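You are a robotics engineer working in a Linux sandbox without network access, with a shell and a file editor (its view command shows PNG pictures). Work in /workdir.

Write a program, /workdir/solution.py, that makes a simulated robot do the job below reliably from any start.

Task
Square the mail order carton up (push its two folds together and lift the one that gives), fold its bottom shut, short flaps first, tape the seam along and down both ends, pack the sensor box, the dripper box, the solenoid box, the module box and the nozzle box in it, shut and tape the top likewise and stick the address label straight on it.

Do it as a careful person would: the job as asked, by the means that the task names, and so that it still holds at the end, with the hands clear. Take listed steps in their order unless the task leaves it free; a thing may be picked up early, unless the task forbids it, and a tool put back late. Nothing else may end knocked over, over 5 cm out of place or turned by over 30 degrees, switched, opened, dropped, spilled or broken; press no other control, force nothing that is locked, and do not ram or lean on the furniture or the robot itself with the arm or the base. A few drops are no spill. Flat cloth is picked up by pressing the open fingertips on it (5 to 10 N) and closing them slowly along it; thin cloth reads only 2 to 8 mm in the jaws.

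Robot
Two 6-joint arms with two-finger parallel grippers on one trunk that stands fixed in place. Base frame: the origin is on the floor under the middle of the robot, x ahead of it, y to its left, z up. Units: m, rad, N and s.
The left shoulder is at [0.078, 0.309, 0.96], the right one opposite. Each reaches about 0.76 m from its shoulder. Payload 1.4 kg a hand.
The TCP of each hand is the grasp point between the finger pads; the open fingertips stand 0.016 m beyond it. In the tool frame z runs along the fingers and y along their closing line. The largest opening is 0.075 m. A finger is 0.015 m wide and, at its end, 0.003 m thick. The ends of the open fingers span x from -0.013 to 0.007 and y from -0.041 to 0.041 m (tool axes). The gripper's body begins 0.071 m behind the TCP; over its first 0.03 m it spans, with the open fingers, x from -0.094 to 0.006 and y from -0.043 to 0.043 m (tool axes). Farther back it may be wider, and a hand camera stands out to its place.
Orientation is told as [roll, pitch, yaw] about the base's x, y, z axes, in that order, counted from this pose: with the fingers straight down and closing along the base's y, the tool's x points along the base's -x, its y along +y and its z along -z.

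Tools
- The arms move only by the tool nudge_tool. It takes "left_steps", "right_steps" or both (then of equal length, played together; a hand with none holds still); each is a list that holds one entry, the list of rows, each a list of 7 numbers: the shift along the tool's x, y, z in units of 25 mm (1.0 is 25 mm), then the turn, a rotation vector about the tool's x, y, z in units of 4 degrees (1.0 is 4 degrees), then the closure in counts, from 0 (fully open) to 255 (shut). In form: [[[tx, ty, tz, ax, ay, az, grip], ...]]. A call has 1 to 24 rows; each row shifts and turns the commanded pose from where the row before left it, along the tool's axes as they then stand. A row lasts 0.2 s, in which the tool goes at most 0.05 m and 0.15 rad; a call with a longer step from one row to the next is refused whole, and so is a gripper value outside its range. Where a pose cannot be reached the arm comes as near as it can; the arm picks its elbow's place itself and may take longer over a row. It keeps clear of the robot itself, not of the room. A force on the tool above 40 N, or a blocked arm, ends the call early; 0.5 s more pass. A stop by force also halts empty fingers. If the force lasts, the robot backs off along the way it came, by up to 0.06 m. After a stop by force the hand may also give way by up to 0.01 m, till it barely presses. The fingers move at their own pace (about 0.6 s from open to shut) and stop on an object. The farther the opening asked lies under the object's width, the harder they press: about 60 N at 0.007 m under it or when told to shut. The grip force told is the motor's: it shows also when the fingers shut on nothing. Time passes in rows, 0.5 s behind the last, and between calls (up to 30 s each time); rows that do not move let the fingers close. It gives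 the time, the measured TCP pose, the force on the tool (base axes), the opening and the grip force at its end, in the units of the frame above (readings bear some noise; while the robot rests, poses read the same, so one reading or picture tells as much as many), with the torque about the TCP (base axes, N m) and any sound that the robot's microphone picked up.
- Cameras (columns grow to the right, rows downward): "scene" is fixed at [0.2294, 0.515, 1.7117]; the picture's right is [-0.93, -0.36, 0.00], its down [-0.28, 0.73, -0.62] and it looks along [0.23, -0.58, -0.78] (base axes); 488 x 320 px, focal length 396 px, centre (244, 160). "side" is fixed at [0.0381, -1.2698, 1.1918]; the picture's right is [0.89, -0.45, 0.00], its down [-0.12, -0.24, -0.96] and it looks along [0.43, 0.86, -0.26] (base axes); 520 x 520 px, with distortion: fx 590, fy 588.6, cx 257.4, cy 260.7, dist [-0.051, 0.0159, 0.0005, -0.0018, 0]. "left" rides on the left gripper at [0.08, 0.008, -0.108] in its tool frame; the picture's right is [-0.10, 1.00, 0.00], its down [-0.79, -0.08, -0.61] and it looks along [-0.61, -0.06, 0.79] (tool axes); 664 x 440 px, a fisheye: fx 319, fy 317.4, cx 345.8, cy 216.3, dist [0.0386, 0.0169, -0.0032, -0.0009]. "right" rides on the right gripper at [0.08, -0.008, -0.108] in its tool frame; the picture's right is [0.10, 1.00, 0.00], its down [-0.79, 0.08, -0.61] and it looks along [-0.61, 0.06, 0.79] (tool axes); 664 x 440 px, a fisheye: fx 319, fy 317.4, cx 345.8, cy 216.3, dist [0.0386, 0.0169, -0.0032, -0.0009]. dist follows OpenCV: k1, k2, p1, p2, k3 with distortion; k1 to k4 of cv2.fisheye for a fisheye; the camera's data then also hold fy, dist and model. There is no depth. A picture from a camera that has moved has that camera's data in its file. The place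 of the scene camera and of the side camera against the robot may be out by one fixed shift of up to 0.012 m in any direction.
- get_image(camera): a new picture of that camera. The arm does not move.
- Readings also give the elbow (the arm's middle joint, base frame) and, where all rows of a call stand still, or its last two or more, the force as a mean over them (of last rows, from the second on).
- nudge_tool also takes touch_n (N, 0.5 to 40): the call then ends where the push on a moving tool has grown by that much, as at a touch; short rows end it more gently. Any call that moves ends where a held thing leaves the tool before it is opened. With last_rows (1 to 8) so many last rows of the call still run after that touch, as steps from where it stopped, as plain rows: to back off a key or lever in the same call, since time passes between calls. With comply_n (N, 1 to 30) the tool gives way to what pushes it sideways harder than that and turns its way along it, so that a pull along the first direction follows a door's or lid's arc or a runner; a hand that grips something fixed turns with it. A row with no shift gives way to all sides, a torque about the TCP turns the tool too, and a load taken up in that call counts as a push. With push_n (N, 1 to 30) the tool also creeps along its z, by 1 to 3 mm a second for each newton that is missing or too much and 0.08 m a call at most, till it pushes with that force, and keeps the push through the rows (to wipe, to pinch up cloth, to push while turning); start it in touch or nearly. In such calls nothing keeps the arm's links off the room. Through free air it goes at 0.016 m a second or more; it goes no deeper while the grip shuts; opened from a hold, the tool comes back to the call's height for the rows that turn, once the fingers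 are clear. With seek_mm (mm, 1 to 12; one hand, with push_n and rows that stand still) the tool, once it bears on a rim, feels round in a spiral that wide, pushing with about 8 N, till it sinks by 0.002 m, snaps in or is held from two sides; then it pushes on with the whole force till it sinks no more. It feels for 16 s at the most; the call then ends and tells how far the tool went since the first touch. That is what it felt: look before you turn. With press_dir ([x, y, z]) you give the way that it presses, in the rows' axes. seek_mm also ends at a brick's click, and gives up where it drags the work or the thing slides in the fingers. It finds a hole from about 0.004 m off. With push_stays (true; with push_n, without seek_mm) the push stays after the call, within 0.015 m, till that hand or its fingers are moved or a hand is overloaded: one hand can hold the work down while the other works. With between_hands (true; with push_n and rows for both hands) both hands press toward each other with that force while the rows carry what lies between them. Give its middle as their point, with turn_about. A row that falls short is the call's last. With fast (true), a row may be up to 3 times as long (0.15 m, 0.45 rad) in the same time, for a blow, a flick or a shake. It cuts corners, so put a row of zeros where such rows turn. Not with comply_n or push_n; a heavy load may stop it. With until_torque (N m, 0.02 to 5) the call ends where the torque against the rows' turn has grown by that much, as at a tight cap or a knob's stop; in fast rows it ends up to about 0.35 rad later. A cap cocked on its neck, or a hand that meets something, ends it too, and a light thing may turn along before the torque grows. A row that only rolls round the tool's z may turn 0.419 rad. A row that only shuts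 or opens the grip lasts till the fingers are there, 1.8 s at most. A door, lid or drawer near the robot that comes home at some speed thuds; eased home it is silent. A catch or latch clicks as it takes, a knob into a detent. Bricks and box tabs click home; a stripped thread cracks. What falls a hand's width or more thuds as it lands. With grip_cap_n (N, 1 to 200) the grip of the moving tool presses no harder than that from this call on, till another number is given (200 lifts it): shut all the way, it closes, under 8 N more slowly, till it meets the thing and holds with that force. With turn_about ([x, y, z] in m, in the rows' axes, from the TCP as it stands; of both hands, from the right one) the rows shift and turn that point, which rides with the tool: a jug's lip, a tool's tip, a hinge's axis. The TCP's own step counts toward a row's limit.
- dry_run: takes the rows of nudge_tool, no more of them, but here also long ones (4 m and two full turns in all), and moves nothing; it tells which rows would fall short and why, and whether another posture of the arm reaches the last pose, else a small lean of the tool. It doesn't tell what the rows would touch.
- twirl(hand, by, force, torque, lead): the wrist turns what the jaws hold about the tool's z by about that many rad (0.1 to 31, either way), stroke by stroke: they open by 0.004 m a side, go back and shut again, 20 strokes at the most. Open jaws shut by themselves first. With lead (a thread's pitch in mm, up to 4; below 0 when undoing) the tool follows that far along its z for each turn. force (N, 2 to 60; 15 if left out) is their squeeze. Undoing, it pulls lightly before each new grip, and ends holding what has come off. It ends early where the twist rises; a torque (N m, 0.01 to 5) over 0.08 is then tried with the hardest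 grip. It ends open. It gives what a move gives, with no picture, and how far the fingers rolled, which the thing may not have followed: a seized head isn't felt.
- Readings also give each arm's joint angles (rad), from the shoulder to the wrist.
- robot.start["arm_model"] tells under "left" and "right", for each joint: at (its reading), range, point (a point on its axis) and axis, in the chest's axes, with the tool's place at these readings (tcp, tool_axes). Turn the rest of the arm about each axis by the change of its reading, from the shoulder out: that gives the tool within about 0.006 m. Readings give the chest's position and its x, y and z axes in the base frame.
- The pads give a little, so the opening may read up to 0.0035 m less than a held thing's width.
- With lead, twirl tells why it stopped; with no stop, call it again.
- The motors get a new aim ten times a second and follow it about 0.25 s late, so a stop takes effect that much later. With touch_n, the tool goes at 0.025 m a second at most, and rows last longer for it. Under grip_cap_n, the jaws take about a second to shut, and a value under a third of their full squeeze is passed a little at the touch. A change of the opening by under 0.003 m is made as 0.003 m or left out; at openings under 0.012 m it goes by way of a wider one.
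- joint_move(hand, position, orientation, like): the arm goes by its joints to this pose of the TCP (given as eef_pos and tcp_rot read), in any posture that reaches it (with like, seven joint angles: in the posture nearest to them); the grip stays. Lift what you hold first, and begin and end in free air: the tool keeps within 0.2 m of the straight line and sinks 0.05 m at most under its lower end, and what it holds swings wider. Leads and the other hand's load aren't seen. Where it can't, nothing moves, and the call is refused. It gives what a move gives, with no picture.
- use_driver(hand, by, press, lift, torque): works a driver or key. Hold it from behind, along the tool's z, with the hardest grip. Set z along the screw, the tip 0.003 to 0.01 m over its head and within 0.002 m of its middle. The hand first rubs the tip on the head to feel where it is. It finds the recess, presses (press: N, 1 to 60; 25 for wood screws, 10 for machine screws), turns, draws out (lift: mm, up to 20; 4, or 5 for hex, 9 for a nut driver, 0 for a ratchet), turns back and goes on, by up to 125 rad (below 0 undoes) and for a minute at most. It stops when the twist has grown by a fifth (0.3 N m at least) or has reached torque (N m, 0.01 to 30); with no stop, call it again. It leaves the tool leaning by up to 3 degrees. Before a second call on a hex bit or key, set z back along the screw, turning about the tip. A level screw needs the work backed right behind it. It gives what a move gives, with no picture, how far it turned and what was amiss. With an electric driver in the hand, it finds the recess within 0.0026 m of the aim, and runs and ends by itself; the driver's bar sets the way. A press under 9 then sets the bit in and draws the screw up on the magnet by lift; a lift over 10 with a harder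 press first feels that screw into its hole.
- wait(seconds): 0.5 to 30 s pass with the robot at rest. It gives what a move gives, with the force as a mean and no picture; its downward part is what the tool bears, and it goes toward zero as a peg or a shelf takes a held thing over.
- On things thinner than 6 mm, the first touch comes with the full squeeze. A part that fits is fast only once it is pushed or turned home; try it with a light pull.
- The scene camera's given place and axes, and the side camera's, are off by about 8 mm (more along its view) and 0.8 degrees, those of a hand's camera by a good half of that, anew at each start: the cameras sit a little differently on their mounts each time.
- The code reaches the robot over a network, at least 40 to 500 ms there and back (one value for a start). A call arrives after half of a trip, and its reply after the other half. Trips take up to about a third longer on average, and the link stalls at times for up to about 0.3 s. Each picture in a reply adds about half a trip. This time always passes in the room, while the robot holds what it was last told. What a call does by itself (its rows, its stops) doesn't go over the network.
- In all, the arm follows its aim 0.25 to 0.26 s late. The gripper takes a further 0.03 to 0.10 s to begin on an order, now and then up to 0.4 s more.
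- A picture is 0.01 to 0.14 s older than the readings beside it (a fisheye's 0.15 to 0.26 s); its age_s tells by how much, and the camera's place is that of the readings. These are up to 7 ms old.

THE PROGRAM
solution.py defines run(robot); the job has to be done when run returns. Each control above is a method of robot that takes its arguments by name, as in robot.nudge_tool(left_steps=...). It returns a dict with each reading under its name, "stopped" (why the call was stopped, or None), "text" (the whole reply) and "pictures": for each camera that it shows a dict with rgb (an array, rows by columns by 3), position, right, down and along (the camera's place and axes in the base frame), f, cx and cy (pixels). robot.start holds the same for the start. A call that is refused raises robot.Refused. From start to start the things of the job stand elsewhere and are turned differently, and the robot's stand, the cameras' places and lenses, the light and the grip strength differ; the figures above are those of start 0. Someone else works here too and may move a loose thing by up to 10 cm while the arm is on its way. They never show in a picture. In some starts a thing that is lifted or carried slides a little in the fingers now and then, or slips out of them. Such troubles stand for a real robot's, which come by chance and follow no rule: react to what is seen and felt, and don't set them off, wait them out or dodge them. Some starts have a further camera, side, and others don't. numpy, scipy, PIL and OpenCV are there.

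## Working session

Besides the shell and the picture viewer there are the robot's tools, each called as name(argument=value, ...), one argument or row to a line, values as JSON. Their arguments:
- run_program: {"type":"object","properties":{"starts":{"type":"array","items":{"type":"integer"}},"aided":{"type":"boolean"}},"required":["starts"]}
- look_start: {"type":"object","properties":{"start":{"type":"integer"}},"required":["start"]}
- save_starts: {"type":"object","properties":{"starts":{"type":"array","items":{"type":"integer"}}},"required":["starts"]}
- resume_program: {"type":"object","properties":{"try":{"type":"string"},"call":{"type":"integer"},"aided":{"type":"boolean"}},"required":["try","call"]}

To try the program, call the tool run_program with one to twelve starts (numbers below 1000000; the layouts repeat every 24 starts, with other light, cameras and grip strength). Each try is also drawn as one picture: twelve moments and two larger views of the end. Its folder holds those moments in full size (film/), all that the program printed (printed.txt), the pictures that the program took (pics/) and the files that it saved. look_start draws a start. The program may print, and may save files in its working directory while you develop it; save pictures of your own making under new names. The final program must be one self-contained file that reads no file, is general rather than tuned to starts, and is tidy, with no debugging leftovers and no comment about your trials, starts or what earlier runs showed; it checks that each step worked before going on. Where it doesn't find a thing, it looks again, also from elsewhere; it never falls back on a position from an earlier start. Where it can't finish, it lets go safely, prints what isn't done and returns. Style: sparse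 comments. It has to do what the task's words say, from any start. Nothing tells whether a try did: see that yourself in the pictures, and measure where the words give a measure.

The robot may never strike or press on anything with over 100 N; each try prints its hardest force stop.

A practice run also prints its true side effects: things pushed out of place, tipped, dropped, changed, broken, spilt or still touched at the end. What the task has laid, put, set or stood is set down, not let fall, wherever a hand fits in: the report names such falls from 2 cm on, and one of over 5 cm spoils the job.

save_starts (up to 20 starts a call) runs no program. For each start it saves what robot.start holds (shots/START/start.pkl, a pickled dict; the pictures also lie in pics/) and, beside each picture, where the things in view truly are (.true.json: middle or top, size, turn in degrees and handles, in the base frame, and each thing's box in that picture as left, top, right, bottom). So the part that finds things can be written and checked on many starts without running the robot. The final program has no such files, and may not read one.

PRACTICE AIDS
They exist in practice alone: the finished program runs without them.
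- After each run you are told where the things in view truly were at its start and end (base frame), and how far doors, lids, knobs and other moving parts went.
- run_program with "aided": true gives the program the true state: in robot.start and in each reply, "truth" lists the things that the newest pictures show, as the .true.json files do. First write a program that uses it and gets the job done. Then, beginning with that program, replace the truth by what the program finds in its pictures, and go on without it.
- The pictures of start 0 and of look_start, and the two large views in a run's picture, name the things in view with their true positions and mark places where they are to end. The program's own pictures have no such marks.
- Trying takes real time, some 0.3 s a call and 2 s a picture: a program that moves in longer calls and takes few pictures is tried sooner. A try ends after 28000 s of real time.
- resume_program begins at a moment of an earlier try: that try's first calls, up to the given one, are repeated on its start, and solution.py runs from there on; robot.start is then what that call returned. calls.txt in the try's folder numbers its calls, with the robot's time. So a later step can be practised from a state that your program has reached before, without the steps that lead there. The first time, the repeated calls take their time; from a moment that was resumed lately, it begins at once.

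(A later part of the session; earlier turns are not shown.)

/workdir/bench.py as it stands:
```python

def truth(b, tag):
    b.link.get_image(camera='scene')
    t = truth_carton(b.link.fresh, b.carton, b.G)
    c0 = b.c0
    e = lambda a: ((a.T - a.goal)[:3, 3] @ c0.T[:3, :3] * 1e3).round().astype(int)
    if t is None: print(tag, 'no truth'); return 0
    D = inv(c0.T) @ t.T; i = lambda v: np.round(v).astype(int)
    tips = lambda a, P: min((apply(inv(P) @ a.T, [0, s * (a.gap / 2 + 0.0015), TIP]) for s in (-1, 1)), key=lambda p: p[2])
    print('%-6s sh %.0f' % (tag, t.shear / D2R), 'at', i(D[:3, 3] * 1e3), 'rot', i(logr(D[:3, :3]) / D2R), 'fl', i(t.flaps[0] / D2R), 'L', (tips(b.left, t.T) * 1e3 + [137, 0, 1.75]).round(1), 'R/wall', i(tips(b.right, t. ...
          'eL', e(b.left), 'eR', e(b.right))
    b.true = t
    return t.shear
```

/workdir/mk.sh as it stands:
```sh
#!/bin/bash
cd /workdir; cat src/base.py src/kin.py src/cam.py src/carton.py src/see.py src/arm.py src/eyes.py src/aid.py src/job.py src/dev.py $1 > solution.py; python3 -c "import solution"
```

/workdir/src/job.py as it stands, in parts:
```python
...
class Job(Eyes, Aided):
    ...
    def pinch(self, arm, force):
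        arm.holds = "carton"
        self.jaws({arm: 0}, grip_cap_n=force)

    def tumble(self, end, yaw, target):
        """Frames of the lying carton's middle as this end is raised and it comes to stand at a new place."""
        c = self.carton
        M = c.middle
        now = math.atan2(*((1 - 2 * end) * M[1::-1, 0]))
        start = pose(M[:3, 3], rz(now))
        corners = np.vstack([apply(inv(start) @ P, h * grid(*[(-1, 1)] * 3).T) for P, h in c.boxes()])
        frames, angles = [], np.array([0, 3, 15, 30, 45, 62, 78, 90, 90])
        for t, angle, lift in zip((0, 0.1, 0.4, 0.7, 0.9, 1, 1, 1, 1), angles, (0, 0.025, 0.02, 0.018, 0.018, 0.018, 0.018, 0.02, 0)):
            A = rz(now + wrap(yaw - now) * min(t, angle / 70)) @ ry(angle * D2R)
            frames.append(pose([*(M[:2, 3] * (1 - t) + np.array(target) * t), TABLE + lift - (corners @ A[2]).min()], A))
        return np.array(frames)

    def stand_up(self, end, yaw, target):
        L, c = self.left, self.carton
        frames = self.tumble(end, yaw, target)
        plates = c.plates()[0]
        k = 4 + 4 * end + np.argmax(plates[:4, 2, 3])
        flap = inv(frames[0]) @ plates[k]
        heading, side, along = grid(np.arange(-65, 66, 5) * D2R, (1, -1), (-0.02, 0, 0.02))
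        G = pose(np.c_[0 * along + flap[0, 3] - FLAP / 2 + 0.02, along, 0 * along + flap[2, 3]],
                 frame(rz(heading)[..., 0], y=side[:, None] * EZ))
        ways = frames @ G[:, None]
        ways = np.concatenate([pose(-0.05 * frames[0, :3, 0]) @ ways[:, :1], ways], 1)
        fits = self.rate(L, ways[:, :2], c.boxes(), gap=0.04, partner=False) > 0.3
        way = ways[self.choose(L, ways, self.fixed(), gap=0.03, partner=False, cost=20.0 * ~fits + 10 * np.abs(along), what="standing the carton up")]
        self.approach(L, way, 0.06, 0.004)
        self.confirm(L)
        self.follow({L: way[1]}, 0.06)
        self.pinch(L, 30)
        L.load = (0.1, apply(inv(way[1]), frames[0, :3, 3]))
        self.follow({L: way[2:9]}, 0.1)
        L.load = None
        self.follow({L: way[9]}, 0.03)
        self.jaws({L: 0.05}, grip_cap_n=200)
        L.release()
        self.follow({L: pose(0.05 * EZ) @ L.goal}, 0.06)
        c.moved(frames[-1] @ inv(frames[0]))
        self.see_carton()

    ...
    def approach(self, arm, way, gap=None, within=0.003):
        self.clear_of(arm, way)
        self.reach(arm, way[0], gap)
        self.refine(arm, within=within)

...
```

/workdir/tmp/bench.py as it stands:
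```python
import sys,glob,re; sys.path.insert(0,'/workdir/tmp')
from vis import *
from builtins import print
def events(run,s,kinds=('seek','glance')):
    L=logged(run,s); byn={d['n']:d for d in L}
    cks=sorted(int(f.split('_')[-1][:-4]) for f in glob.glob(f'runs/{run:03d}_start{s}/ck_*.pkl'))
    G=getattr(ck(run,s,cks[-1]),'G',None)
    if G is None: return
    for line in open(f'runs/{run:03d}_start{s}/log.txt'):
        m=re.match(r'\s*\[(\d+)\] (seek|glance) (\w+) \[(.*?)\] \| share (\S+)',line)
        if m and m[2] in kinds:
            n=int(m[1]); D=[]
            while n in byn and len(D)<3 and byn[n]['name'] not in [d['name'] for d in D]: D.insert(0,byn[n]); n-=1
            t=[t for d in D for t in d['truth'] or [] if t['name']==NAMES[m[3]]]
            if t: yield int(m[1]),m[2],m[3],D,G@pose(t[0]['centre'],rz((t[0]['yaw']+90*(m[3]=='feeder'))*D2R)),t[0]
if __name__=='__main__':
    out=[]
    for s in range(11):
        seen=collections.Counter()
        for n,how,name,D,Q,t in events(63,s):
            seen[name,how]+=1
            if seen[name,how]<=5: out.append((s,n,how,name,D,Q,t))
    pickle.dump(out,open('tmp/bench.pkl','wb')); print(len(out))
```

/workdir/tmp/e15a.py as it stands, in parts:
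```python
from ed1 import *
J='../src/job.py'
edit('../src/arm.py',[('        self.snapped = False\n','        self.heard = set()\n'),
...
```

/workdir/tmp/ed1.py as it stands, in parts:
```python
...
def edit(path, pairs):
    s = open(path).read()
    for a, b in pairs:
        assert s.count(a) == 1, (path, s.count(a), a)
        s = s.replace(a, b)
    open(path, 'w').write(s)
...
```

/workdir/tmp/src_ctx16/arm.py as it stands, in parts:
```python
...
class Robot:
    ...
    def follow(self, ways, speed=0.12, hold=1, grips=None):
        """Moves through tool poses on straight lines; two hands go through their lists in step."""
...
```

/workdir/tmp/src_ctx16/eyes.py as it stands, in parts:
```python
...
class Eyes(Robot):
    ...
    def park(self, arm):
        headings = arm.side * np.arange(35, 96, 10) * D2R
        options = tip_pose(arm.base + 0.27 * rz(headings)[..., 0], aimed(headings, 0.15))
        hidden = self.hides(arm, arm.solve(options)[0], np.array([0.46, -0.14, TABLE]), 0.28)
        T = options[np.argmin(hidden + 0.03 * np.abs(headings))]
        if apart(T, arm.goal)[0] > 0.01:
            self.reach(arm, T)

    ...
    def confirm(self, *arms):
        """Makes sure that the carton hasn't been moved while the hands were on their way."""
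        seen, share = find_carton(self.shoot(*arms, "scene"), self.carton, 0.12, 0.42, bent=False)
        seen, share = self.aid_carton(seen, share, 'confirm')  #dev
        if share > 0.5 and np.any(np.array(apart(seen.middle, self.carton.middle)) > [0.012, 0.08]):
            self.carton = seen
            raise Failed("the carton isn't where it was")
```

```bash
cd /workdir && sed -n 945,1129p src/job.py; cat src/bench.py exp34.py exp31.py 2>/dev/null || (ls; ls src)
```

```text
        self.follow({R: poses[4:]}, 0.05)
        self.lift_off(R)
        self.lift_off(L)
        self.see_carton()

    def slide_carton(self, target):
        """Pinches an upright flap and slides the carton to a place (x, y, yaw)."""
        c, end = self.carton, self.carton.upper
        S, goal = self.foot_frame(), pose([*target[:2], TABLE], rz(target[2]))
        moves = np.array([between(S, goal, t) for t in np.linspace(0, 1, 4)]) @ inv(S)
        walls = [i for i in range(4) if abs(c.flaps[end, i]) < 20 * D2R]
        wall, along, lean, flip = grid(walls, (-0.04, 0, 0.04), np.arange(-60, 61, 10) * D2R, (1, -1))
        out = (2 * end - 1) * EX
        grasps = c.plates()[0][4 + 4 * end + wall.astype(int)] @ pose(
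            (FLAP / 2 - 0.02) * out + np.outer(along, EY), frame(rz(lean) @ -out, y=flip[:, None] * EZ))
        ways = moves @ grasps[:, None]
        ways = np.concatenate([pose(0.05 * EZ) @ ways[:, :1], ways, pose(0.05 * EZ) @ ways[:, -1:]], 1)
        best = None
        for arm in self.arms:
            fits = self.rate(arm, ways[:, :2], c.boxes(), gap=0.05, partner=False) > 0.4
            score = self.rate(arm, ways, self.fixed(), gap=0.05, partner=False) - 20.0 * ~fits - 5 * np.abs(along) - 0.2 * np.abs(lean)
            if best is None or score.max() > best[0]:
                best = score.max(), arm, ways[score.argmax()]
        score, arm, way = best
        print('slide', arm.hand, score)  #dev
        if score < -0.5:
            raise Failed("no hand can take the carton to its place")
        self.approach(arm, way, 0.05, 0.004)
        self.confirm(arm)
        self.follow({arm: way[1]}, 0.08)
        self.pinch(arm, 60)
        self.follow({arm: way[2:-1]}, 0.08)
        self.refine(arm, within=0.004)
        self.jaws({arm: 0.05})
        arm.release()
        self.follow({arm: way[-1]}, 0.1)
        c.moved(moves[-1])
        self.see_carton()

    def clear_of(self, arm, way):
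        """Parks the other hand if it is in this one's way."""
        if self.clearance(arm, arm.solve(np.array(way))[0], ()).min() < 0.05:
            self.park(self.other(arm))

    def approach(self, arm, way, gap=None, within=0.003):
        self.clear_of(arm, way)
        self.reach(arm, way[0], gap)
        self.refine(arm, within=within)

    def back_off(self, arm):
        """Draws a hand a little away from what it touches."""
        arm.push, arm.point, arm.goal = None, TIP * EZ, arm.T
        if arm.holds == "carton":
            self.jaws({arm: 0.03}, grip_cap_n=200)
            arm.release()
        elif arm.holds in (*BOXES, "gun"):
            self.jaws({arm: 0})
            if arm.gap < 0.008:
                self.doubtful.add(arm.holds)
                arm.release()
        elif not arm.holds and arm.grip > 250 and arm.gap > 0.008:
            self.jaws({arm: 0.075})
        if self.clearance(arm, arm.q, self.everything()) < 0.012:
            ways = unit(grid((-1, 0, 1), (-1, 0, 1), (0.01, 1, 3)).T - 0.5 * arm.T[:3, 2])
            options = pose(ways[:, None] * np.array([0.015, 0.03, 0.05])[:, None]) @ arm.T
            q, margin = arm.solve(options)
            room = np.minimum(self.clearance(arm, q, self.everything()), 0.03)
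            self.follow({arm: options[np.argmax(room.sum(1) + 0.3 * np.minimum(margin.min(1), 0))]}, 0.06)
        if not arm.synced:
            self.sync(arm)

    def recover(self):
        """Takes the hands off the work, and finds the carton and whatever else may have moved anew."""
        for arm in self.arms:
            self.back_off(arm)
        if not self.unknown:
            for arm in self.arms:
                if arm.holds not in (None, "gun"):
                    self.park(arm)
            self.see_carton()
            shots = self.shoot("scene")
            for name in ("gun", "feeder", *BOXES):
                if name in (*self.packed, self.left.holds, self.right.holds) or not (name in self.doubtful or self.is_gone(shots, name)):
                    continue
                if name in BOXES and self.carton.stands and self.carton.upper and self.shows_inside(name):
                    self.packed.add(name)
                elif name != "feeder" or not (self.labelled or self.left.holds):
                    self.seek(name)
        self.unsure = False

    def stands_at(self, place, slack=1):
        return np.all(np.abs(self.carton_place() - place) < np.multiply(slack, [0.013, 0.013, 0.08]))

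    def opening_step(self):
        c = self.carton
        if not self.cleared:
            return "make room", self.clear_work_zone
        if c.shear < 20 * D2R and any(plan := self.flat_plan()):
            return "push the flat carton into reach", self.place_flat, *plan
        if not c.stands and c.shear < 70 * D2R:
            return "square the carton up", self.square
        return "stand the carton up", self.stand_up, 0, 28 * D2R, (0.455, -0.12)

    def closing_step(self, end):
        flaps, name = self.carton.flaps[end] / D2R, ("bottom", "top")[end]
        place = TAPING if end or flaps[1::2].min() > 78 or flaps[::2].max() > 15 else SHORT_FLAPS
        if self.long_flaps_shut and flaps[::2].min() > 38:
            return ("tape the " + name, self.tape) if self.can_tape() else ("slide the carton round", self.herd, TAPING)
        if not self.stands_at(place, 1 + 2 * (flaps.max() > 15 and (end or place is SHORT_FLAPS))) and flaps[::2].max() < 15:
            return "slide the carton to close the " + name, self.slide_carton, place
        if flaps[::2].max() < 15 and flaps[1::2].min() < 78:
            for wall in (1, 3):
                if flaps[wall] < 15:
                    return "bend a short %s flap" % name, self.break_crease, wall
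            return "fold the short %s flaps" % name, (self.shut_short_flaps, self.latch_short_flaps)[end]
        for wall in (0, 2):
            if flaps[wall] < 15:
                return "bend a long %s flap" % name, self.break_crease, wall
        return "fold the long %s flaps" % name, self.shut_long_flaps

    def next_step(self):
        """What is to be done now, going by the state of things: words, a method and its arguments."""
        c = self.carton
        if self.unsure:
            return "look things over", self.recover
        for arm in self.arms:
            if arm.holds == "gun":
                return "lay the tape gun down", self.put_gun, self.gun_spot
            if arm.holds in BOXES:
                return "set the %s box down" % arm.holds, self.set_down, arm
        if self.given_up:
            return None if self.gun_home or self.gun_spot is None else ("put the tape gun back", self.return_gun)
        if not self.calibrated:
            return "find the flat carton", self.calibrate
        if self.unknown:
            return "find the things on the table", self.survey
        if self.taped < 2 and not self.gun_is_ready():
            return "turn the tape gun round", self.stage_gun
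        if self.taped == 0:
            return self.closing_step(0) if c.stands else self.opening_step()
        if self.taped == 1:
            if not c.stands:
                return "stand the carton on its bottom", self.stand_up, 1, PACKING[2] - math.pi / 2, PACKING[:2]
            if not c.upper:
                return ("tip the carton over", self.lay_down) if self.stands_at(TIPPING, (3.4, 2, 2)) else ("slide the carton round", self.herd, TIPPING)
            for name in SLOTS:
                if name not in self.packed:
                    if not self.stands_at(PACKING, 1 + bool(self.packed)):
                        return "slide the carton to pack it", self.slide_carton, PACKING
                    return "pack the %s box" % name, self.pack_box, name
            return self.closing_step(1)
        if not self.gun_home:
            return "put the tape gun back", self.return_gun
        if not self.labelled:
            return ("stick the label on", self.stick_label) if self.left.holds else ("take the label", self.take_label)
        return None

    def attempt(self, words, method, *arguments):
        self.aid_step(words)  #dev
        try:
            method(*arguments)
        except (Failed, ValueError, self.link.Refused) as error:
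            print("Couldn't %s: %s" % (words, error))
            if not isinstance(error, Failed): import traceback; print(traceback.format_exc())  #dev
            self.unsure = True

    def work(self):
        tries = collections.Counter()
        while step := self.next_step():
            tries[step[0]] += 1
            if tries[step[0]] <= (4 if self.unsure else 10):
                self.attempt(*step)
                tries["look things over"] *= self.unsure
            elif self.given_up:
                break
            else:
                print("Gave up trying to", step[0])
                self.given_up, self.unsure, tries = True, False, collections.Counter()
        for arm in self.arms:
            self.attempt("draw back", self.back_off, arm)
            self.attempt("draw back", self.park, arm)
        left = [*["shutting and taping the bottom"] * (self.taped < 1), *("packing the %s box" % name for name in SLOTS if name not in self.packed),
                *["shutting and taping the top"] * (self.taped < 2), *["the label"] * (not self.labelled),
                *["putting the tape gun back"] * (self.gun_spot is not None and not self.gun_home)]
        print("Not done: " + ", ".join(left) if left else "The carton is packed, taped and labelled.")

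def run(robot):
    b = resume(robot, [(76, 7, '249'), (76, 10, '199'), (76, 8, '258')])
    b.c0 = b.carton.but(); L = b.left
    follow = b.follow
    def slow(ways, speed=0.12, **k):
        w = np.reshape(ways.get(L, np.zeros((0, 4, 4))), (-1, 4, 4))
        if L.holds != 'carton': return follow(ways, speed, **k)
        for i, T in enumerate([L.goal, *w]):
            if i: follow({L: T}, speed)
            truth(b, 'w%d' % i)
            P = b.true.plates()[0][6]; D = inv(P) @ L.T
            print('       tcp/flap', (D[:3, 3] * 1e3 + [43.25, 0, 0]).round(), 'z', D[:3, 2].round(2), 'gap', L.gap, 'F', L.force, 'q', L.q.round(2), 'low %.0f' % (1e3 * (min(Q[2, 3] - np.abs(Q[2, :3]) @ h for Q, h in b.true.boxes()) - TABLE)))
            if len(w) > 1 and i in (0, 2, 4, 7): pics(b, 'w%d' % i, ('scene',))
    b.follow = slow
    b.aid_step = lambda w: None
    b.attempt('stand', b.stand_up, 0, 28 * D2R, (0.455, -0.12))

def run(robot):
    b = resume(robot, [(76, 4, n) for n in ('413',)])
    b.c0 = b.carton.but()
    Job.aid_lift = lambda b, k: (truth(b, 'k%d' % k), k in (3, 5, 8) and pics(b, 'k%d' % k, ('scene', 'right')))
    b.attempt('square', b.square)
bench.py
bench.sh
exp1.py
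exp10.py
exp11.py
exp12.py
exp13.py
exp14.py
exp15.py
exp16.py
exp17.py
exp18.py
exp19.py
exp2.py
exp20.py
exp21.py
exp22.py
exp23.py
exp24.py
exp25.py
exp26.py
exp27.py
exp28.py
exp29.py
exp3.py
exp30.py
exp31.py
exp32.py
exp33.py
exp34.py
exp4.py
exp5.py
exp6.py
exp7.py
exp8.py
exp9.py
last.sh
lg.sh
log.txt
mk.sh
mont.py
pics
runs
shots
solution.py
src
start0
tmp
aid.py
arm.py
base.py
cam.py
carton.py
dev.py
eyes.py
job.py
kin.py
see.py
```

```bash
cd /workdir && cat src/eyes.py
```

```text
# ---------------------------------------------------------------- looking
FINGERTIPS = np.array([[0.0055, -0.0398, TIP], [0.0055, 0.0398, TIP]])
ABOVE_FINGERS = rx(-0.27)
CALIBRATION_VIEWS = 13
# the parts of the table that are searched first, as middle and reach
AREAS = {"board": ((0.85, -0.2), (0.2, 0.3)), "feeder": ((0.66, 0.08), (0.2, 0.3)), "gun": ((0.52, -0.6), (0.22, 0.25)),
         **dict.fromkeys(BOXES, ((0.56, 0.05), (0.3, 0.45)))}
# the room that things take up which aren't plain boxes
BULK = {"gun": [(pose([0.04, 0.007, 0]), np.array([0.052, 0.052, 0.029])), (pose([-0.09, -0.017, 0]), np.array([0.064, 0.012, 0.017])),
                (pose([0.125, -0.038, 0]), np.array([0.03, 0.025, 0.027]))],
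        "feeder": [(pose([0.015, 0, -0.0375]), np.array([0.072, 0.06, 0.0375]))],
        "board": [(BOARD[0] @ pose([0, 0, -0.025]), BOARD[1] + [0.005, 0.005, 0.028]), (pose([0.17, -0.5, 0]), np.array([0.15, 0.3, 0.11]))]}


def unsmall(T):
    return np.concatenate([T[..., :3, 3], logr(T[..., :3, :3])], -1)


def find_flat(shots):
    """The flat carton, as cameras show it that may be off by centimetres, and the share of its outline found."""
    carton = Carton(pose((TABLE + CARD / 2) * EZ))
    poses, halves = carton.plates()
    axes = [*area((0.47, -0.15), (0.21, 0.3), 0.03), around(0, 0.8, 0.13)]
    T = planar(scan(shots, face_points(poses, halves, 200), ON_CARD, planar, axes)[0][0])
    x, _, share = fit(shots, lambda x: T @ planar(x) @ pose(x[3] * EZ) @ poses, halves, (0.03, 0.03, 0.1, 0.02), CARD_COLOURS, (0.03, 0.015, 0.008))
    return carton.but(T=T @ planar(x) @ carton.T), share


def camera_error(shot, carton, sigma, search=0.0):
    """The shift and turn of a camera with which it sees the carton as given, their information, and the share of the outline found."""
    poses, halves = carton.plates()
    x, T = np.zeros(6), shot.T
    if search:
        points = face_points(poses, halves, 200)
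        x[3:] = scan([shot], points, ON_CARD, lambda X: T @ pose(np.zeros(3), Rot.from_rotvec(-X).as_matrix()) @ inv(T),
                     [around(0, search, 0.05)] * 3)[0][0]
    return fit([shot], lambda x: T @ inv(T @ small(x)) @ poses, halves, sigma, CARD_COLOURS, (0.025, 0.012, 0.006, 0.003), x)


def find_fingertips(shots, view):
    """The pixels of the open fingertips, which stay dark in all of a hand's pictures."""
    light = np.percentile([shot.tone[..., 2] for shot in shots], 75, axis=0)
    tips = []
    for column, row in view.astype(int):
        window = light[row - 35:row + 35, column - 30:column + 30]
        dark = window < (np.percentile(window, 5) + np.median(window[:10])) / 2
        parts = cv2.connectedComponents(dark.astype(np.uint8))[1]
        rows, columns = np.nonzero(parts == 1 + np.argmax(np.bincount(parts.ravel(), minlength=2)[1:]))
        if not len(rows):
            raise Failed("a hand's camera doesn't show its fingers")
        tips.append([column - 30 + columns[rows <= rows.min() + 2].mean(), row - 35 + rows.min()])
    return np.array(tips)


class Eyes(Robot):
    """Keeps track of what is where on the table."""

    def __init__(self, link):
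        super().__init__(link)
        self.tints, self.scene_error = {}, np.eye(4)
        self.scene = View(link.start["pictures"]["scene"]).T[:3, 3]
        self.carton, self.calibrated, self.things, self.packed, self.doubtful = None, False, {}, set(), set()
        self.last_seen, self.edge, self.rims = None, 0.25, (-1.0, 0.6)
        self.unknown = [(pose([0.7, -0.1, TABLE]), np.array([0.45, 0.9, 0.11])), (pose([0.9, -0.1, TABLE]), np.array([0.21, 0.9, 0.36]))]

    def fixed(self, without=()):
        """Boxes that stand for all on the table but the carton."""
        boxes = [(pose([self.edge + 0.5, -0.1, TABLE - 0.03]), np.array([0.5, 1.0, 0.03]))] * ("table" not in without)
        for name, (T, half) in self.things.items():
            if name not in (*without, *self.packed, self.left.holds, self.right.holds):
                boxes += [(T @ P, size) for P, size in BULK.get(name, [(np.eye(4), half)])]
        return boxes + self.unknown

    def everything(self, without=()):
        return self.fixed(without) + (self.carton.boxes() if self.carton else [])

    def reach(self, arm, T, gap=None, hold=1):
        self.go(arm, T, self.everything(), gap, hold)

    def hides(self, arm, q, target, size):
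        """How far the arm reaches into the scene camera's view of a thing of this size."""
        centres, radii = arm.body(q)
        far = norm(target - self.scene)
        beside = (norm(np.cross(centres - target, (self.scene - target) / far)) - radii) * far / norm(centres - self.scene)
        return np.maximum(size - beside.min(-1), 0)

    def park(self, arm):
        headings = arm.side * np.arange(35, 96, 10) * D2R
        options = tip_pose(arm.base + 0.27 * rz(headings)[..., 0], aimed(headings, 0.15))
        hidden = self.hides(arm, arm.solve(options)[0], np.array([0.46, -0.14, TABLE]), 0.28)
        T = options[np.argmin(hidden + 0.03 * np.abs(headings))]
        if apart(T, arm.goal)[0] > 0.01:
            self.reach(arm, T)

    def shoot(self, *cameras):
        spheres = [np.concatenate(column) for column in zip(*(arm.body(arm.q) for arm in self.arms))]
        shots = []
        for camera in cameras:
            reply = self.link.get_image(camera=getattr(camera, "hand", camera))
            (name, pic), = reply["pictures"].items()
            T = camera.T @ camera.mount if name in SIDE else View(pic).T @ self.scene_error
            shots.append(Shot(pic, T, spheres, self.tints.get(name)))
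            self.tints.setdefault(name, shots[-1].tint)
            shots[-1].name = name; record(self, shots[-1], pic, spheres, reply)  #dev
        return shots

    def viewpoints(self, arm, target, distances, heights, rolls):
        """Tool poses at which the hand's camera has the target in the clear part of its picture."""
        heading, height, far, roll = grid(np.arange(-120, 121, 15) * D2R, np.array(heights) * D2R, distances, np.array(rolls) * D2R)
        A = aimed(arm.heading(target) + heading, math.pi / 2 - height, roll) @ rz(math.pi / 2)
        return pose(target - far[:, None] * A[..., 2], A @ ABOVE_FINGERS) @ inv(arm.mount), np.abs(roll)

    def view_from(self, arm, target, distance, other_view=False, steep=False):
        """Takes a hand to where its camera sees the target well and the arm doesn't hide it from the scene camera."""
        options, rolled = self.viewpoints(arm, target, distance * np.array([0.85, 1, 1.2, 1.45]), (35, 45, 55, 65, 75), (-40, -20, 0, 20, 40))
        q, margin = arm.solve(options)
        options, q, rolled = (part[margin > 0.08] for part in (options, q, rolled))
        if not len(options):
            return False
        eye = (options @ arm.mount)[:, :3, 3] - target
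        cost = (0.25 * np.abs(q - arm.q).max(-1) + 0.4 * rolled + 2 * np.abs(np.log(norm(eye) / distance)) + (2 + 18 * steep) * np.abs(unit(eye)[:, 2] - 0.8 - 0.2 * steep)
                + 6 * self.hides(arm, q, target, 0.45 * distance) - 0.8 * arm.side * unit(eye)[:, 1])
        if other_view:
            cost += 1.2 * unit(eye) @ self.rng.normal(size=3)
        some = np.argsort(cost)[:250]
        room = self.clearance(arm, q[some], self.everything())
        if room.max() < 0.02:
            return False
        self.reach(arm, options[some[np.argmin(cost[some] + 100 * np.maximum(0.04 - room, 0))]], hold=2)
        return True

    def view_along(self, arm, target, direction, distances, heights, what):
        """Takes a hand to where its camera looks at the target as nearly in this direction as it can."""
        options = self.viewpoints(arm, target, distances, heights, range(-90, 91, 30))[0]
        cost = 2 * unit((options @ arm.mount)[:, :3, 3] - target) @ direction
        self.reach(arm, options[self.choose(arm, options[:, None], self.everything(), cost=cost, what=what)], hold=2)

    def look(self, target, distance, arms=None, other_view=False, steep=False):
        """Pictures of a place from the free hands and from the scene camera."""
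        target = np.array(target, float)
        arms = sorted((arm for arm in arms or self.arms if not arm.holds), key=lambda arm: norm(arm.tip - target))
        return self.shoot(*[arm for arm in arms if self.view_from(arm, target, distance, other_view, steep)], "scene")

    def calibration_poses(self, arm):
        """Postures, as unlike as can be, from which a hand sees the flat carton."""
        options = self.viewpoints(arm, self.carton.middle[:3, 3], (0.3, 0.36, 0.43, 0.52), (40, 50, 60, 70, 82), range(-120, 121, 30))[0]
        q, margin = arm.solve(options)
        options, q = options[margin > 0.12], q[margin > 0.12]
        free = self.clearance(arm, q, self.everything()) > 0.035
        options, q = options[free], q[free]
        chosen = [norm(q - arm.q).argmin()]
        while len(chosen) < CALIBRATION_VIEWS:
            chosen.append(norm((q[:, None] - q[chosen]) * [2, 1, 1, 1, 1, 0.7]).min(1).argmax())
        for k in range(1, len(chosen)):
            chosen[k:] = sorted(chosen[k:], key=lambda i: np.abs(q[i] - q[chosen[k - 1]]).max())
        return options[chosen]

    def watch_flat(self, arm):
        """What a hand's camera sees of the flat carton and of its own fingers, from many postures."""
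        self.park(self.other(arm))
        shots, views = [], []
        for T in self.calibration_poses(arm):
            self.reach(arm, T, 0.075, hold=2)
            shots += self.shoot(arm)
            x, info, share = camera_error(shots[-1], self.carton, [0.03] * 3 + [0.08] * 3, 0.15)
            if share > 0.5:
                noise = np.linalg.inv(info) + np.diag([0.0004] * 3 + [0.0015] * 3) ** 2
                views.append((*arm.state(), shots[-1].T, x, np.linalg.cholesky(np.linalg.inv(noise)).T))
        if len(views) < 8:
            raise Failed("the %s hand's camera doesn't see the flat carton" % arm.hand)
        tips = find_fingertips(shots, shots[0].project(FINGERTIPS, arm.mount))
        return [np.array(column) for column in zip(*views)], shots[0], tips

    def adjust(self, watched):
        """Fits both arms' errors and the carton's place to what the hands saw."""
        M = self.carton.middle

        def misfits(x):
            back = M @ inv(planar(x[60:])) @ inv(M)
            parts = [x[60:] / [0.03, 0.03, 0.05]]
            for arm, z, ((q, tau, play, T, error, root), shot, tips) in zip(self.arms, x[:60].reshape(2, 30), watched):
                cal = CAL_MEAN + z * CAL_SIGMA
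                mount = camera_mount(arm.hand) @ small(cal[6:12])
                off = (root @ (unsmall(inv(T) @ back @ true_pose(arm.hand, cal, q, tau, play) @ mount) - error)[..., None])[..., 0]
                parts += [z, (off / (1 + (off ** 2).mean(1, keepdims=True) / 4) ** 0.25).ravel(), (shot.project(FINGERTIPS, mount) - tips).ravel()]
            return np.concatenate(parts)

        result = least_squares(misfits, np.zeros(63), max_nfev=25)
        self.last_fit = result  #dev
        for arm, z in zip(self.arms, result.x[:60].reshape(2, 30)):
            arm.cal = CAL_MEAN + z * CAL_SIGMA
            arm.goal = arm.T
        self.carton.moved(M @ planar(result.x[60:]) @ inv(M))
        return np.sqrt(np.mean(result.fun ** 2))

    def calibrate(self):
        """Learns how the arms and the cameras truly stand, with the flat carton as the mark."""
        self.carton, self.tints = None, {}
        for arm in self.arms:
            arm.cal = CAL_MEAN.copy()
            self.sync(arm)
            self.park(arm)
        first, share = find_flat(self.shoot("scene"))
        if share < 0.7:
            first, share = surest([find_flat(self.look((0.48, -0.25, TABLE), 0.45, other_view=True)), (first, share)])
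        if share < 0.3:
            raise Failed("the flat carton isn't found")
        self.carton = first.but()
        watched = [self.watch_flat(arm) for arm in self.arms]
        self.park(self.right)
        shot, = self.shoot("scene")
        if apart(find_flat([shot])[0].middle, first.middle)[0] > 0.02 or self.adjust(watched) > 2.5:
            raise Failed("the pictures of the flat carton don't agree")
        self.scene_error = small(camera_error(shot, self.carton, [0.012] * 6, 0.04)[0])
        self.calibrated = True
        self.aid_frame()  #dev

    def survey(self):
        """Finds the table's edges and all that is on it."""
        shots = []
        for spots in (((0.55, 0.1), (0.5, -0.62)), ((0.45, 0.3), (0.68, -0.22))):
            arms = [arm for arm, spot in zip(self.arms, spots) if self.view_from(arm, np.r_[spot, TABLE], 0.4)]
            shots += self.shoot(*arms, "scene")
        self.edge = find_edge(shots, grid((0,), np.linspace(-0.75, 0.3, 40), (TABLE,)).T, EX, np.arange(0.15, 0.5, 0.01))
        line = grid(np.linspace(0.4, 0.75, 20), (0,), (TABLE,)).T
        self.rims = find_edge(shots, line, EY, np.arange(-1.3, -0.8, 0.01)), -find_edge(shots, line, -EY, np.arange(-0.8, -0.25, 0.01))
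        for name in AREAS:
            self.seek(name, shots)
        self.unknown = []

    def seek(self, name, shots=()):
        """Finds a thing; while the find is doubtful, looks again from elsewhere and farther afield."""
        guess = self.things[name][0] if name in self.things else None
        centre, reach = AREAS[name] if guess is None else (guess[:2, 3], 0.13)
        spot = centre
        self.doubtful.add(name)
        for attempt in range(7):
            if attempt or not shots:
                near = [arm for arm in self.arms if norm(arm.base[:2] - spot) < 0.72]
                shots = self.look([*spot, TABLE + 0.03], 0.3, near, attempt > 1)
            T, half, share = find_thing(shots, name, centre, reach, guess)
            self.aid_thing(name, T, half, share)  #dev
            if share > 0.58 - 0.025 * attempt:
                self.things[name] = T, half
                return self.doubtful.remove(name)
            if attempt:
                centre, reach = AREAS[name]
            spot = T[:2, 3] if share > 0.25 and attempt % 3 < 2 else centre + self.rng.uniform(-0.7, 0.7, 2) * reach
        raise Failed("the %s isn't found" % name)

    def is_gone(self, shots, name):
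        """Whether bare table shows where a thing should be."""
        T, half = self.things[name]
        points = np.vstack([apply(T @ P, 0.55 * size * grid(*[(-1, 0, 1)] * 3).T) for P, size in BULK.get(name, [(np.eye(4), half)])[:2]])
        return any(np.mean(shot.kinds(shot.project(points)) == KINDS.index("table")) > 0.2 for shot in shots)

    def glance(self, arm, name):
        """Checks from close by that a thing is still where it was; gives the small move that it is off by."""
        (old, size), shots = self.things[name], self.shoot(arm, "scene")
        T, half, share = find_thing(shots, name, old[:2, 3], 0.12, old)
        if name in BOXES and T[:3, 0] @ old[:3, 0] < 0:
            T = T @ pose(np.zeros(3), rz(math.pi))
        T, half, share = self.aid_thing(name, T, half, share, old)  #dev
        moved = np.any(np.array(apart(T, old)) > [0.014, 0.2]) or np.any(half != size)
        if share > 0.4 and not moved:
            self.things[name] = T, half
            return T @ inv(old)
        if share > 0.55 or self.is_gone(shots, name):
            self.doubtful.add(name)
            raise Failed("the %s isn't where it was" % name)
        return np.eye(4)

    def shows_inside(self, name):
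        """Whether a box's colour shows through the mouth of the open carton."""
        M = self.carton.middle
        mouth = apply(M, grid((HIGH_LONG,), np.linspace(-0.46, 0.46, 40) * LONG, np.linspace(-0.44, 0.44, 30) * WIDE).T)
        shots = self.look(M[:3, 3], 0.36, [self.left], steep=True)
        share = max(np.mean(shot.kinds(shot.project(mouth)) == KINDS.index(BOXES[name][0])) for shot in shots)
        print('   inside', name, share)  #dev
        return share > 0.008

    def see_carton(self, *arms):
        """Finds the carton where it is expected; failing that, looks from elsewhere and for it in other states."""
        guess, spot = self.carton, self.carton.middle[:3, 3]
        for attempt in range(4):
            shots = self.look(spot + 0.04 * EZ * guess.stands, 0.38, arms, attempt > 0)
            carton, share = find_carton(shots, guess, 0.05, 0.28)
            if share < 0.65:
                others = [self.last_seen or guess, *guess.toppled()] if attempt and guess.shear > FLAT else []
                finds = [find_carton(shots, state, 0.1 if k else 0.18, 1.2) for k, state in enumerate([guess, *others])]
                carton, share = surest([(carton, share), finds[0], *((found, sure - 0.05) for found, sure in finds[1:])])
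            carton, share = self.aid_carton(carton, share, 'see')  #dev
            if share > 0.65 - 0.05 * attempt:
                self.carton, self.last_seen = carton, carton.but()
                return
            spot = (spot + carton.middle[:3, 3]) / 2
        raise Failed("the carton isn't found")

    def confirm(self, *arms):
        """Makes sure that the carton hasn't been moved while the hands were on their way."""
        seen, share = find_carton(self.shoot(*arms, "scene"), self.carton, 0.12, 0.42, bent=False)
        seen, share = self.aid_carton(seen, share, 'confirm')  #dev
        if share > 0.5 and np.any(np.array(apart(seen.middle, self.carton.middle)) > [0.012, 0.08]):
            self.carton = seen
            raise Failed("the carton isn't where it was")
```

```bash
cd /workdir/tmp && cat > e170.py <<'EOF'
from ed1 import *
edit('../src/job.py', [
("(0, 0.025, 0.02, 0.018, 0.018, 0.018, 0.018, 0.02, 0))", "(0, 0.025, 0.028, 0.03, 0.03, 0.03, 0.028, 0.022, 0))"),
("""        self.approach(L, way, 0.06, 0.004)
        self.confirm(L)
        self.follow({L: way[1]}, 0.06)
        self.pinch(L, 30)""", """        self.park(self.right)
        self.approach(L, way, 0.06, 0.004)
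        self.confirm(L)
        self.follow({L: way[1]}, 0.06)
        self.pinch(L, 30)"""),
])
EOF
python3 e170.py; cd ..; ./mk.sh "bench.py exp34.py"; cat bench.py
```

```text
def truth(b, tag):
    b.link.get_image(camera='scene')
    t = truth_carton(b.link.fresh, b.carton, b.G)
    c0 = b.c0
    e = lambda a: ((a.T - a.goal)[:3, 3] @ c0.T[:3, :3] * 1e3).round().astype(int)
    if t is None: print(tag, 'no truth'); return 0
    D = inv(c0.T) @ t.T; i = lambda v: np.round(v).astype(int)
    tips = lambda a, P: min((apply(inv(P) @ a.T, [0, s * (a.gap / 2 + 0.0015), TIP]) for s in (-1, 1)), key=lambda p: p[2])
    print('%-6s sh %.0f' % (tag, t.shear / D2R), 'at', i(D[:3, 3] * 1e3), 'rot', i(logr(D[:3, :3]) / D2R), 'fl', i(t.flaps[0] / D2R), 'L', (tips(b.left, t.T) * 1e3 + [137, 0, 1.75]).round(1), 'R/wall', i(tips(b.right, t.plates()[0][1]) * 1e3),
          'eL', e(b.left), 'eR', e(b.right))
    b.true = t
    return t.shear
```

resume_program(
  try="076_start10",
  call=199,
  aided=true,
)

```text
start 10: the program ran to its end; ended at 389 s after 37 calls; force stops 0; side effects: none; picture: runs/083_start10/film.png
truly, at the start (base frame, m): mail order carton middle [0.526, -0.219, 0.742], turned -82.0 degrees; sensor box middle [0.499, 0.104, 0.76], turned 153.0 degrees; mail order carton inside top [0.481, -0.225, 0.828], turned -82.0 degrees; dripper box middle [0.456, -0.008, 0.757], turned -29.0 degrees; solenoid box middle [0.35, 0.16, 0.76], turned -77.0 degrees; module box middle [0.475, 0.235, 0.756], turned -54.0 degrees; nozzle box middle [0.35, 0.066, 0.755], turned -151.0 degrees; address label middle [0.614, 0.084, 0.815], turned -100.0 degrees; mail order carton left bottom flap middle [0.431, -0.197, 0.749], turned to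 0.0 degrees (shut 90.0, open 0.0); mail order carton front bottom flap middle [0.433, -0.233, 0.742], turned to 0.0 degrees (shut 90.0, open 0.0); mail order carton left wall middle [0.52, -0.184, 0.749], turned to 2.0 degrees (shut 90.0, open 0.0); mail order carton back bottom flap middle [0.457, -0.401, 0.752], turned to 0.0 degrees (shut 90.0, open 0.0); mail order carton right bottom flap middle [0.466, -0.435, 0.745], turned to -0.0 degrees (shut 90.0, open 0.0); mail order carton back wall middle [0.55, -0.387, 0.752], turned to 178.0 degrees (shut 90.0, open 0.0); mail order carton left top flap middle [0.609, -0.171, 0.749], turned to 0.0 degrees (shut 90.0, open 0.0); mail order carton front top flap middle [0.618, -0.205, 0.742], turned to 0.0 degrees (shut 90.0, open 0.0)
truly, at the end (base frame, m): mail order carton middle [0.377, -0.151, 0.876], turned -62.0 degrees; sensor box middle [0.474, 0.346, 0.76], turned 159.0 degrees; mail order carton inside top [0.454, -0.11, 0.921], turned -62.0 degrees; dripper box middle [0.598, 0.299, 0.757], turned 30.0 degrees; solenoid box middle [0.35, 0.16, 0.76], turned -77.0 degrees; module box middle [0.475, 0.235, 0.756], turned -54.0 degrees; nozzle box middle [0.349, 0.348, 0.755], turned 10.0 degrees; address label middle [0.614, 0.084, 0.815], turned -100.0 degrees; mail order carton left bottom flap middle [0.398, -0.006, 0.966], turned to 0.3 degrees (shut 90.0, open 0.0); mail order carton front bottom flap middle [0.377, -0.151, 0.97], turned to -0.0 degrees (shut 90.0, open 0.0); mail order carton left wall middle [0.398, -0.006, 0.876], turned to 87.6 degrees (shut 90.0, open 0.0); mail order carton back bottom flap middle [0.534, -0.075, 0.97], turned to -1.0 degrees (shut 90.0, open 0.0); mail order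 carton right bottom flap middle [0.513, -0.221, 0.966], turned to -0.1 degrees (shut 90.0, open 0.0); mail order carton back wall middle [0.533, -0.076, 0.876], turned to 92.4 degrees (shut 90.0, open 0.0); mail order carton left top flap middle [0.398, -0.006, 0.787], turned to 0.0 degrees (shut 90.0, open 0.0); mail order carton right wall middle [0.513, -0.221, 0.876], turned to 87.6 degrees (shut 90.0, open 0.0)
truly, parts that move: mail order carton left bottom flap turns from 90 (shut) to 0 (open) degrees: 0 at the start, 0 to 0.3 on the way, 0.3 at the end; mail order carton front bottom flap turns from 90 (shut) to 0 (open) degrees: 0 at the start, 0 to 0 on the way, -0 at the end; mail order carton left wall turns from 90 (shut) to 0 (open) degrees: 2 at the start, 2 to 92.1 on the way, 87.6 at the end; mail order carton back bottom flap turns from 90 (shut) to 0 (open) degrees: 0 at the start, -2.5 to 1.7 on the way, -1 at the end; mail order carton right bottom flap turns from 90 (shut) to 0 (open) degrees: -0 at the start, -0.1 to -0 on the way, -0.1 at the end; mail order carton back wall turns from 90 (shut) to 0 (open) degrees: 178 at the start, 87.9 to 178 on the way, 92.4 at the end; mail order carton left top flap turns from 90 (shut) to 0 (open) degrees: 0 at the start, 0 to 0 on the way, 0 at the end; mail order carton front top flap turns from 90 (shut) to 0 (open) degrees: 0 at the start, 0 to 0.2 on the way, 0.2 at the end
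```

```bash
cd /workdir && ./mk.sh exp24.py && cat exp24.py && cat tmp/map16.py && sed -n 1,200p src/carton.py
```

```text
def run(robot):
    guarded(Job(Link(robot)))
from fake import *
from builtins import print as P
class M(Ideal):
    def choose(b,arm,options,avoid,touch=(),gap=None,partner=True,cost=0.0,what=''):
        score=b.rate(arm,options,avoid,touch,gap,partner,cost=cost); k=np.argmax(score+2*np.minimum(score-0.1,0)-cost-10*(score<-0.3)); b.sc.append(score[k]); return k
    def approach(b,*a,**k): raise Failed('x')
def scores(b,c):
    b.sc=[]; L,R=b.arms
    for sh,gap,top,n in ((FLAT,0.075,38,5),(0.24,0,135,9)):
        d=c.but(shear=sh); R.point=CORNER-0.0405*(gap>0)*EY; pin=b.pin_way(d); b.fold_way(d,np.linspace(sh,top*D2R,n),gap,L.solve(pin[-1])[0])
    b.carton=c.but(shear=math.pi/2)
    try: b.stand_up(0,28*D2R,(0.455,-0.12))
    except Failed: pass
    return np.array(b.sc)
if __name__=='__main__':
    b=M(Link(Fake(0))); b.setup(0); b.things={}; b.edge=0.24
    for yaw in map(int,sys.argv[1:]):
        P('yaw',yaw)
        for x in (0.38,0.42,0.46,0.5,0.54,0.58,0.62):
            P(x,*(''.join(str(int(np.clip(s*10,0,9))) if s>0 else '-' for s in scores(b,Carton(pose([x,y,TABLE+CARD/2],rz(yaw*D2R))))) for y in (-0.3,-0.24,-0.18,-0.12,-0.06)),flush=True)


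# ---------------------------------------------------------------- the carton's shape
TABLE = 0.74
LONG, WIDE, CARD = 0.24, 0.17, 0.0035
HIGH_LONG, HIGH_SHORT, FLAP, SLOT = 0.0505, 0.047, 0.0865, 0.002
WALLS = ("front", "right", "back", "left")  #dev
FLAT = 2 * D2R


def wall_frames(shear):
    """Wall frames in the carton's frame: x from bottom to top, z inward, origin on the card's mid-plane."""
    c, s = math.cos(shear), math.sin(shear)
    corners = np.array([[0, LONG / 2, 0], [0, -LONG / 2, 0], [0, -LONG / 2 - WIDE * c, WIDE * s],
                        [0, LONG / 2 - WIDE * c, WIDE * s]]) + [0, 0, CARD / 2]
    frames = []
    for i, turn in enumerate((0, -shear, math.pi, math.pi - shear)):
        R = rx(turn)
        frames.append(pose((corners[i] + corners[(i + 1) % 4]) / 2 - R[:, 2] * CARD / 2, R))
    return frames


def carton_plates(T, shear, bottom, top):
    """Poses and half sizes of the four walls, the four bottom flaps and the four top flaps."""
    poses, halves = [None] * 12, [None] * 12
    for i, W in enumerate(wall_frames(shear)):
        W = T @ W
        high, half = (HIGH_SHORT, WIDE / 2) if i % 2 else (HIGH_LONG, LONG / 2)
        poses[i], halves[i] = W, (high, half, CARD / 2)
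        for k, end, angle in ((4, -1, bottom[i]), (8, 1, top[i])):
            R = ry(-end * angle)
            poses[k + i] = W @ pose(np.array([end * high, 0, 0]) + end * FLAP / 2 * R[:, 0], R)
            halves[k + i] = (FLAP / 2, half - SLOT, CARD / 2)
    return np.array(poses), np.array(halves)


class Carton:
    """Its frame lies in the front wall: x runs from bottom to top, y along the seams, z toward the back wall."""

    def __init__(self, T, shear=FLAT, flaps=np.zeros((2, 4)), taped=0):
        self.T, self.shear, self.flaps, self.taped = T, shear, np.array(flaps, float), taped
        self.flaps[:taped] = math.pi / 2

    def but(self, **changes):
        return Carton(**{**vars(self), **changes})

    def plates(self):
        return carton_plates(self.T, self.shear, *self.flaps)

    def boxes(self, without=()):
        return [box for i, box in enumerate(zip(*self.plates())) if i not in without]

    @property
    def middle(self):
        return self.T @ pose([0, -WIDE / 2 * math.cos(self.shear), CARD / 2 + WIDE / 2 * math.sin(self.shear)])

    def folded(self, end, walls, angle):
        flaps = self.flaps.copy()
        flaps[end, list(walls)] = angle
        return self.but(flaps=flaps)

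    def on_flap(self, end, wall, radius, along=0.0, off=0.0):
        """A point on the outer face of a flap, counted from its crease."""
        return apply(self.plates()[0][4 + 4 * end + wall], [(2 * end - 1) * (radius - FLAP / 2), along, -CARD / 2 - off])

    @property
    def upper(self):
        return int(self.T[2, 0] > 0)

    @property
    def stands(self):
        return bool(abs(self.T[2, 0]) > 0.7)

    def toppled(self):
        """The carton as it would rest after falling over each of its four lower edges."""
        corners = np.vstack([apply(P, half * grid(*[(-1, 1)] * 3).T) for P, half in self.boxes()])
        for way in (sign * unit(axis * [1, 1, 0]) for axis in self.T[:3, :3].T if abs(axis[2]) < 0.7 for sign in (-1, 1)):
            edge = pose((corners @ way).max() * way + TABLE * EZ)
            yield self.but(T=edge @ pose(np.zeros(3), rotv(np.cross(EZ, way) * math.pi / 2)) @ inv(edge) @ self.T)

    def moved(self, M):
        self.T = M @ self.T
```

```bash
cd /workdir && cat tmp/fake.py; grep -n "def rate" -A42 src/arm.py
```

```text
# offline stand-in: ideal arms, things are where the program believes
import sys,json,glob,os; sys.path.insert(0,'/workdir/tmp')
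from vis import *
import solution
class Fake:
    class Refused(Exception): pass
    def __init__(self,s=0):
        self.start=pickle.load(open(f'/workdir/shots/{s}/start.pkl','rb')); self.start.pop('truth',None)
        self.q={h:joints_of(h,self.start[h+'_joint angles']) for h in SIDE}; self.gap={h:0.075 for h in SIDE}; self.t=0; self.stop=0
    def reply(self):
        r={'stopped':None,'text':'','time_s':self.t}
        for h,q in self.q.items():
            s=-SIDE[h]; r[h+'_joint angles']=[s*q[0],q[1],0,q[2]+math.pi/2,q[3]+math.pi/2,s*q[4]+math.pi/2,s*q[5]]
            r[h+'_finger_gap']=self.gap[h]; r[h+'_contact_force']=[0,0,0]
        return r
    def joint_move(self,**k): return self.reply()
    def wait(self,**k): return self.reply()
    def nudge_tool(self,**k):
        for h in SIDE:
            if h+'_steps' in k:
                T=fk(h,self.q[h])
                for r in k[h+'_steps'][0]: T=T@pose(np.array(r[:3])*0.025,rotv(np.array(r[3:6])*4*D2R)); self.gap[h]=max(0.075*(1-r[6]/255),self.stop if r[6]==255 and (k.get('grip_cap_n') or self.gap[h]==self.stop) else 0)
                self.q[h]=ik(h,T)[0]; n=len(k[h+'_steps'][0])
        self.t+=0.2*n+0.9
        return self.reply()
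class Ideal(Job):
    def setup(b,s):
        os.chdir('/workdir'); T=truth(s); sh=list(start_shots(s).values()); os.makedirs(f'/workdir/tmp/fk{s}',exist_ok=True); os.chdir(f'/workdir/tmp/fk{s}'); open('log.txt','w')
        b.carton=Carton(true_carton(T)); b.calibrated=True; b.unknown=[]
        for a in b.arms: a.leads=0*a.leads; b.sync(a)
        for n,v in BOXES.items():
            t=T.get(n+' box'); b.things[n]=(pose(t['centre'],rz(t['yaw']*D2R)),np.array(v[1])/2) if t else find_box(sh,n,*AREAS[n])[:2]
        t=T['address label']; b.things['feeder']=pose(t['centre'],rz((t['yaw']+90)*D2R)),np.zeros(3)
        b.things['gun']=find_gun(sh,*(AREAS['gun'] if s!=13 else ((0.58,-0.53),0.08)))[:2]; P,h,share=find_board(sh,*AREAS['board'])
        b.things['board']=(P if share>0.4 else pose([0.8,-0.3,TABLE])),h
        b.edge=find_edge(sh,grid((0,),np.linspace(-0.75,0.3,40),(TABLE,)).T,EX,np.arange(0.15,0.5,0.01)); r=-find_edge(sh,grid(np.linspace(0.4,0.75,20),(0,),(TABLE,)).T,-EY,np.arange(-0.8,-0.25,0.01)); b.rims=r-1.4,r
        solution.print('edge',b.edge,r,'gun',b.things['gun'][0][:2,3],'board',P[:2,3],share)
    def shoot(b,*c): return [None]
    def seek(b,name,shots=()): pass
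    def glance(b,arm,name): b.link.robot.stop=0.02 if name=='gun' else 2*b.things[name][1][1]; return np.eye(4)
    def pinch(b,arm,f): b.link.robot.stop=0; super().pinch(arm,f)
    def take_label(b): b.link.robot.stop=0; super().take_label()
    def confirm(b,*a): pass
    def see_carton(b,*arms): b.look(b.carton.middle[:3,3]+0.04*EZ*b.carton.stands,0.38,arms)
    def aid_step(b,words): solution.print('[%d %.0fs] == %s'%(b.link.n,b.link.t,words))
    def roll(b,S,along,up,tilt,push=(0,0),speed=0.04):
        b.follow({b.right:b.rolling(S,along,up,tilt)},speed); end=LONG/2+CARD; b.heard|={'rip'}
        return along+0.02*(0.003<up<0.01 and along<-end),up-0.02*(along>end+0.005)
    def check_gun(b):
        gun=b.right.T@inv(b.grasp); b.view_along(b.left, apply(gun, HANDLE[0][:3, 3]), gun[:3, :3] @ [0, 0.92, 0.4], (0.2, 0.25, 0.3), (0, 15, 30), 'looking at the tape gun')
    def tape_shows(b): return True
    def is_gone(b,*a): return False
    def pin_layer(b,way): b.follow({b.left:way[2:]})
    def aid_note(b,*a): pass
solution.LEADS[:]=0; solution.STIFF[:]=1e9
if __name__=='__main__':
    for s in map(int,sys.argv[1:]):
        b=Ideal(Link(Fake(s))); b.setup(s); guarded(b); L=open('log.txt').read().split('\n')
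        builtins.print(s,L[-2],*[l for l in L if l.startswith(("Couldn","Gave",'  File')) or 'Error' in l][:6],sep='\n   ',flush=True)
301:    def rate(self, arm, options, avoid, touch=(), gap=None, partner=True, keep=600, cost=0.0):
302-        """Scores rows of tool poses by their worst joint margin and room; 1 is ample, below 0 won't do."""
303-        q, margin = arm.solve(options)
304-        score = np.minimum(margin.min(-1) / 0.2, 1)
305-        best = np.argsort(cost - score)[:keep]
306-        best = best[score[best] > -0.5]
307-        room = np.full(len(score), -9.0)
308-        room[best] = self.clearance(arm, q[best], avoid, touch, gap, partner).min(-1) / 0.015
309-        return np.where(score > -0.5, np.minimum(score, room), score - 9)
310-
311-    def choose(self, arm, options, avoid, touch=(), gap=None, partner=True, cost=0.0, what="a move"):
312-        score = self.rate(arm, options, avoid, touch, gap, partner, cost=cost)
313-        k = np.argmax(score + 2 * np.minimum(score - 0.1, 0) - cost - 10 * (score < -0.3))
314-        if score[k] < 0.6: print('   tight', what, arm.hand, score[k].round(2), arm.solve(options[k])[1].min().round(2))  #dev
315-        if score[k] < -0.3:
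316-            raise Failed("the %s arm has no posture for %s" % (arm.hand, what))
317-        return k
318-
319-    def thread(self, arm, options, avoid, touch, gap, partner=None, cost=0.0, what="a move"):
320-        """Picks one tool pose for each waypoint, so that all have room and each lies near the one before."""
321-        layers = []
322-        for k, poses in enumerate(options):
323-            score = self.rate(arm, poses[:, None], avoid[k], touch[k], gap, False if partner is None else partner[k], 900)
324-            price = np.broadcast_to(cost, options.shape[:2])[k] + 2 * (1 - score) ** 2
325-            best = np.argsort(price)[:400]
326-            q, total, back = arm.solve(poses[best])[0], price[best], None
327-            if layers:
328-                step = ((q[:, None] - layers[-1][1]) ** 2).sum(-1)
329-                sums = layers[-1][2] + 2 * step + 4 * step ** 2
330-                total, back = total + sums.min(1), sums.argmin(1)
331-            layers.append((best, q, total, back, score[best]))
332-        i, way, worst = layers[-1][2].argmin(), [], 1.0
333-        for poses, (best, _, _, back, score) in zip(options[::-1], layers[::-1]):
334-            way.append(poses[best[i]])
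335-            worst, i = min(worst, score[i]), i if back is None else back[i]
336-        if worst < 0.3: print('   tight', what, arm.hand, round(worst, 2))  #dev
337-        if worst < -0.4:
338-            raise Failed("the %s arm has no posture for %s" % (arm.hand, what))
339-        return np.array(way[::-1])
340-
341-    def route(self, arm, end, avoid, gap):
342-        """Joint waypoints to the end that keep clear of things, from two trees grown toward each other."""
343-        ends = np.array([arm.q, end])
```

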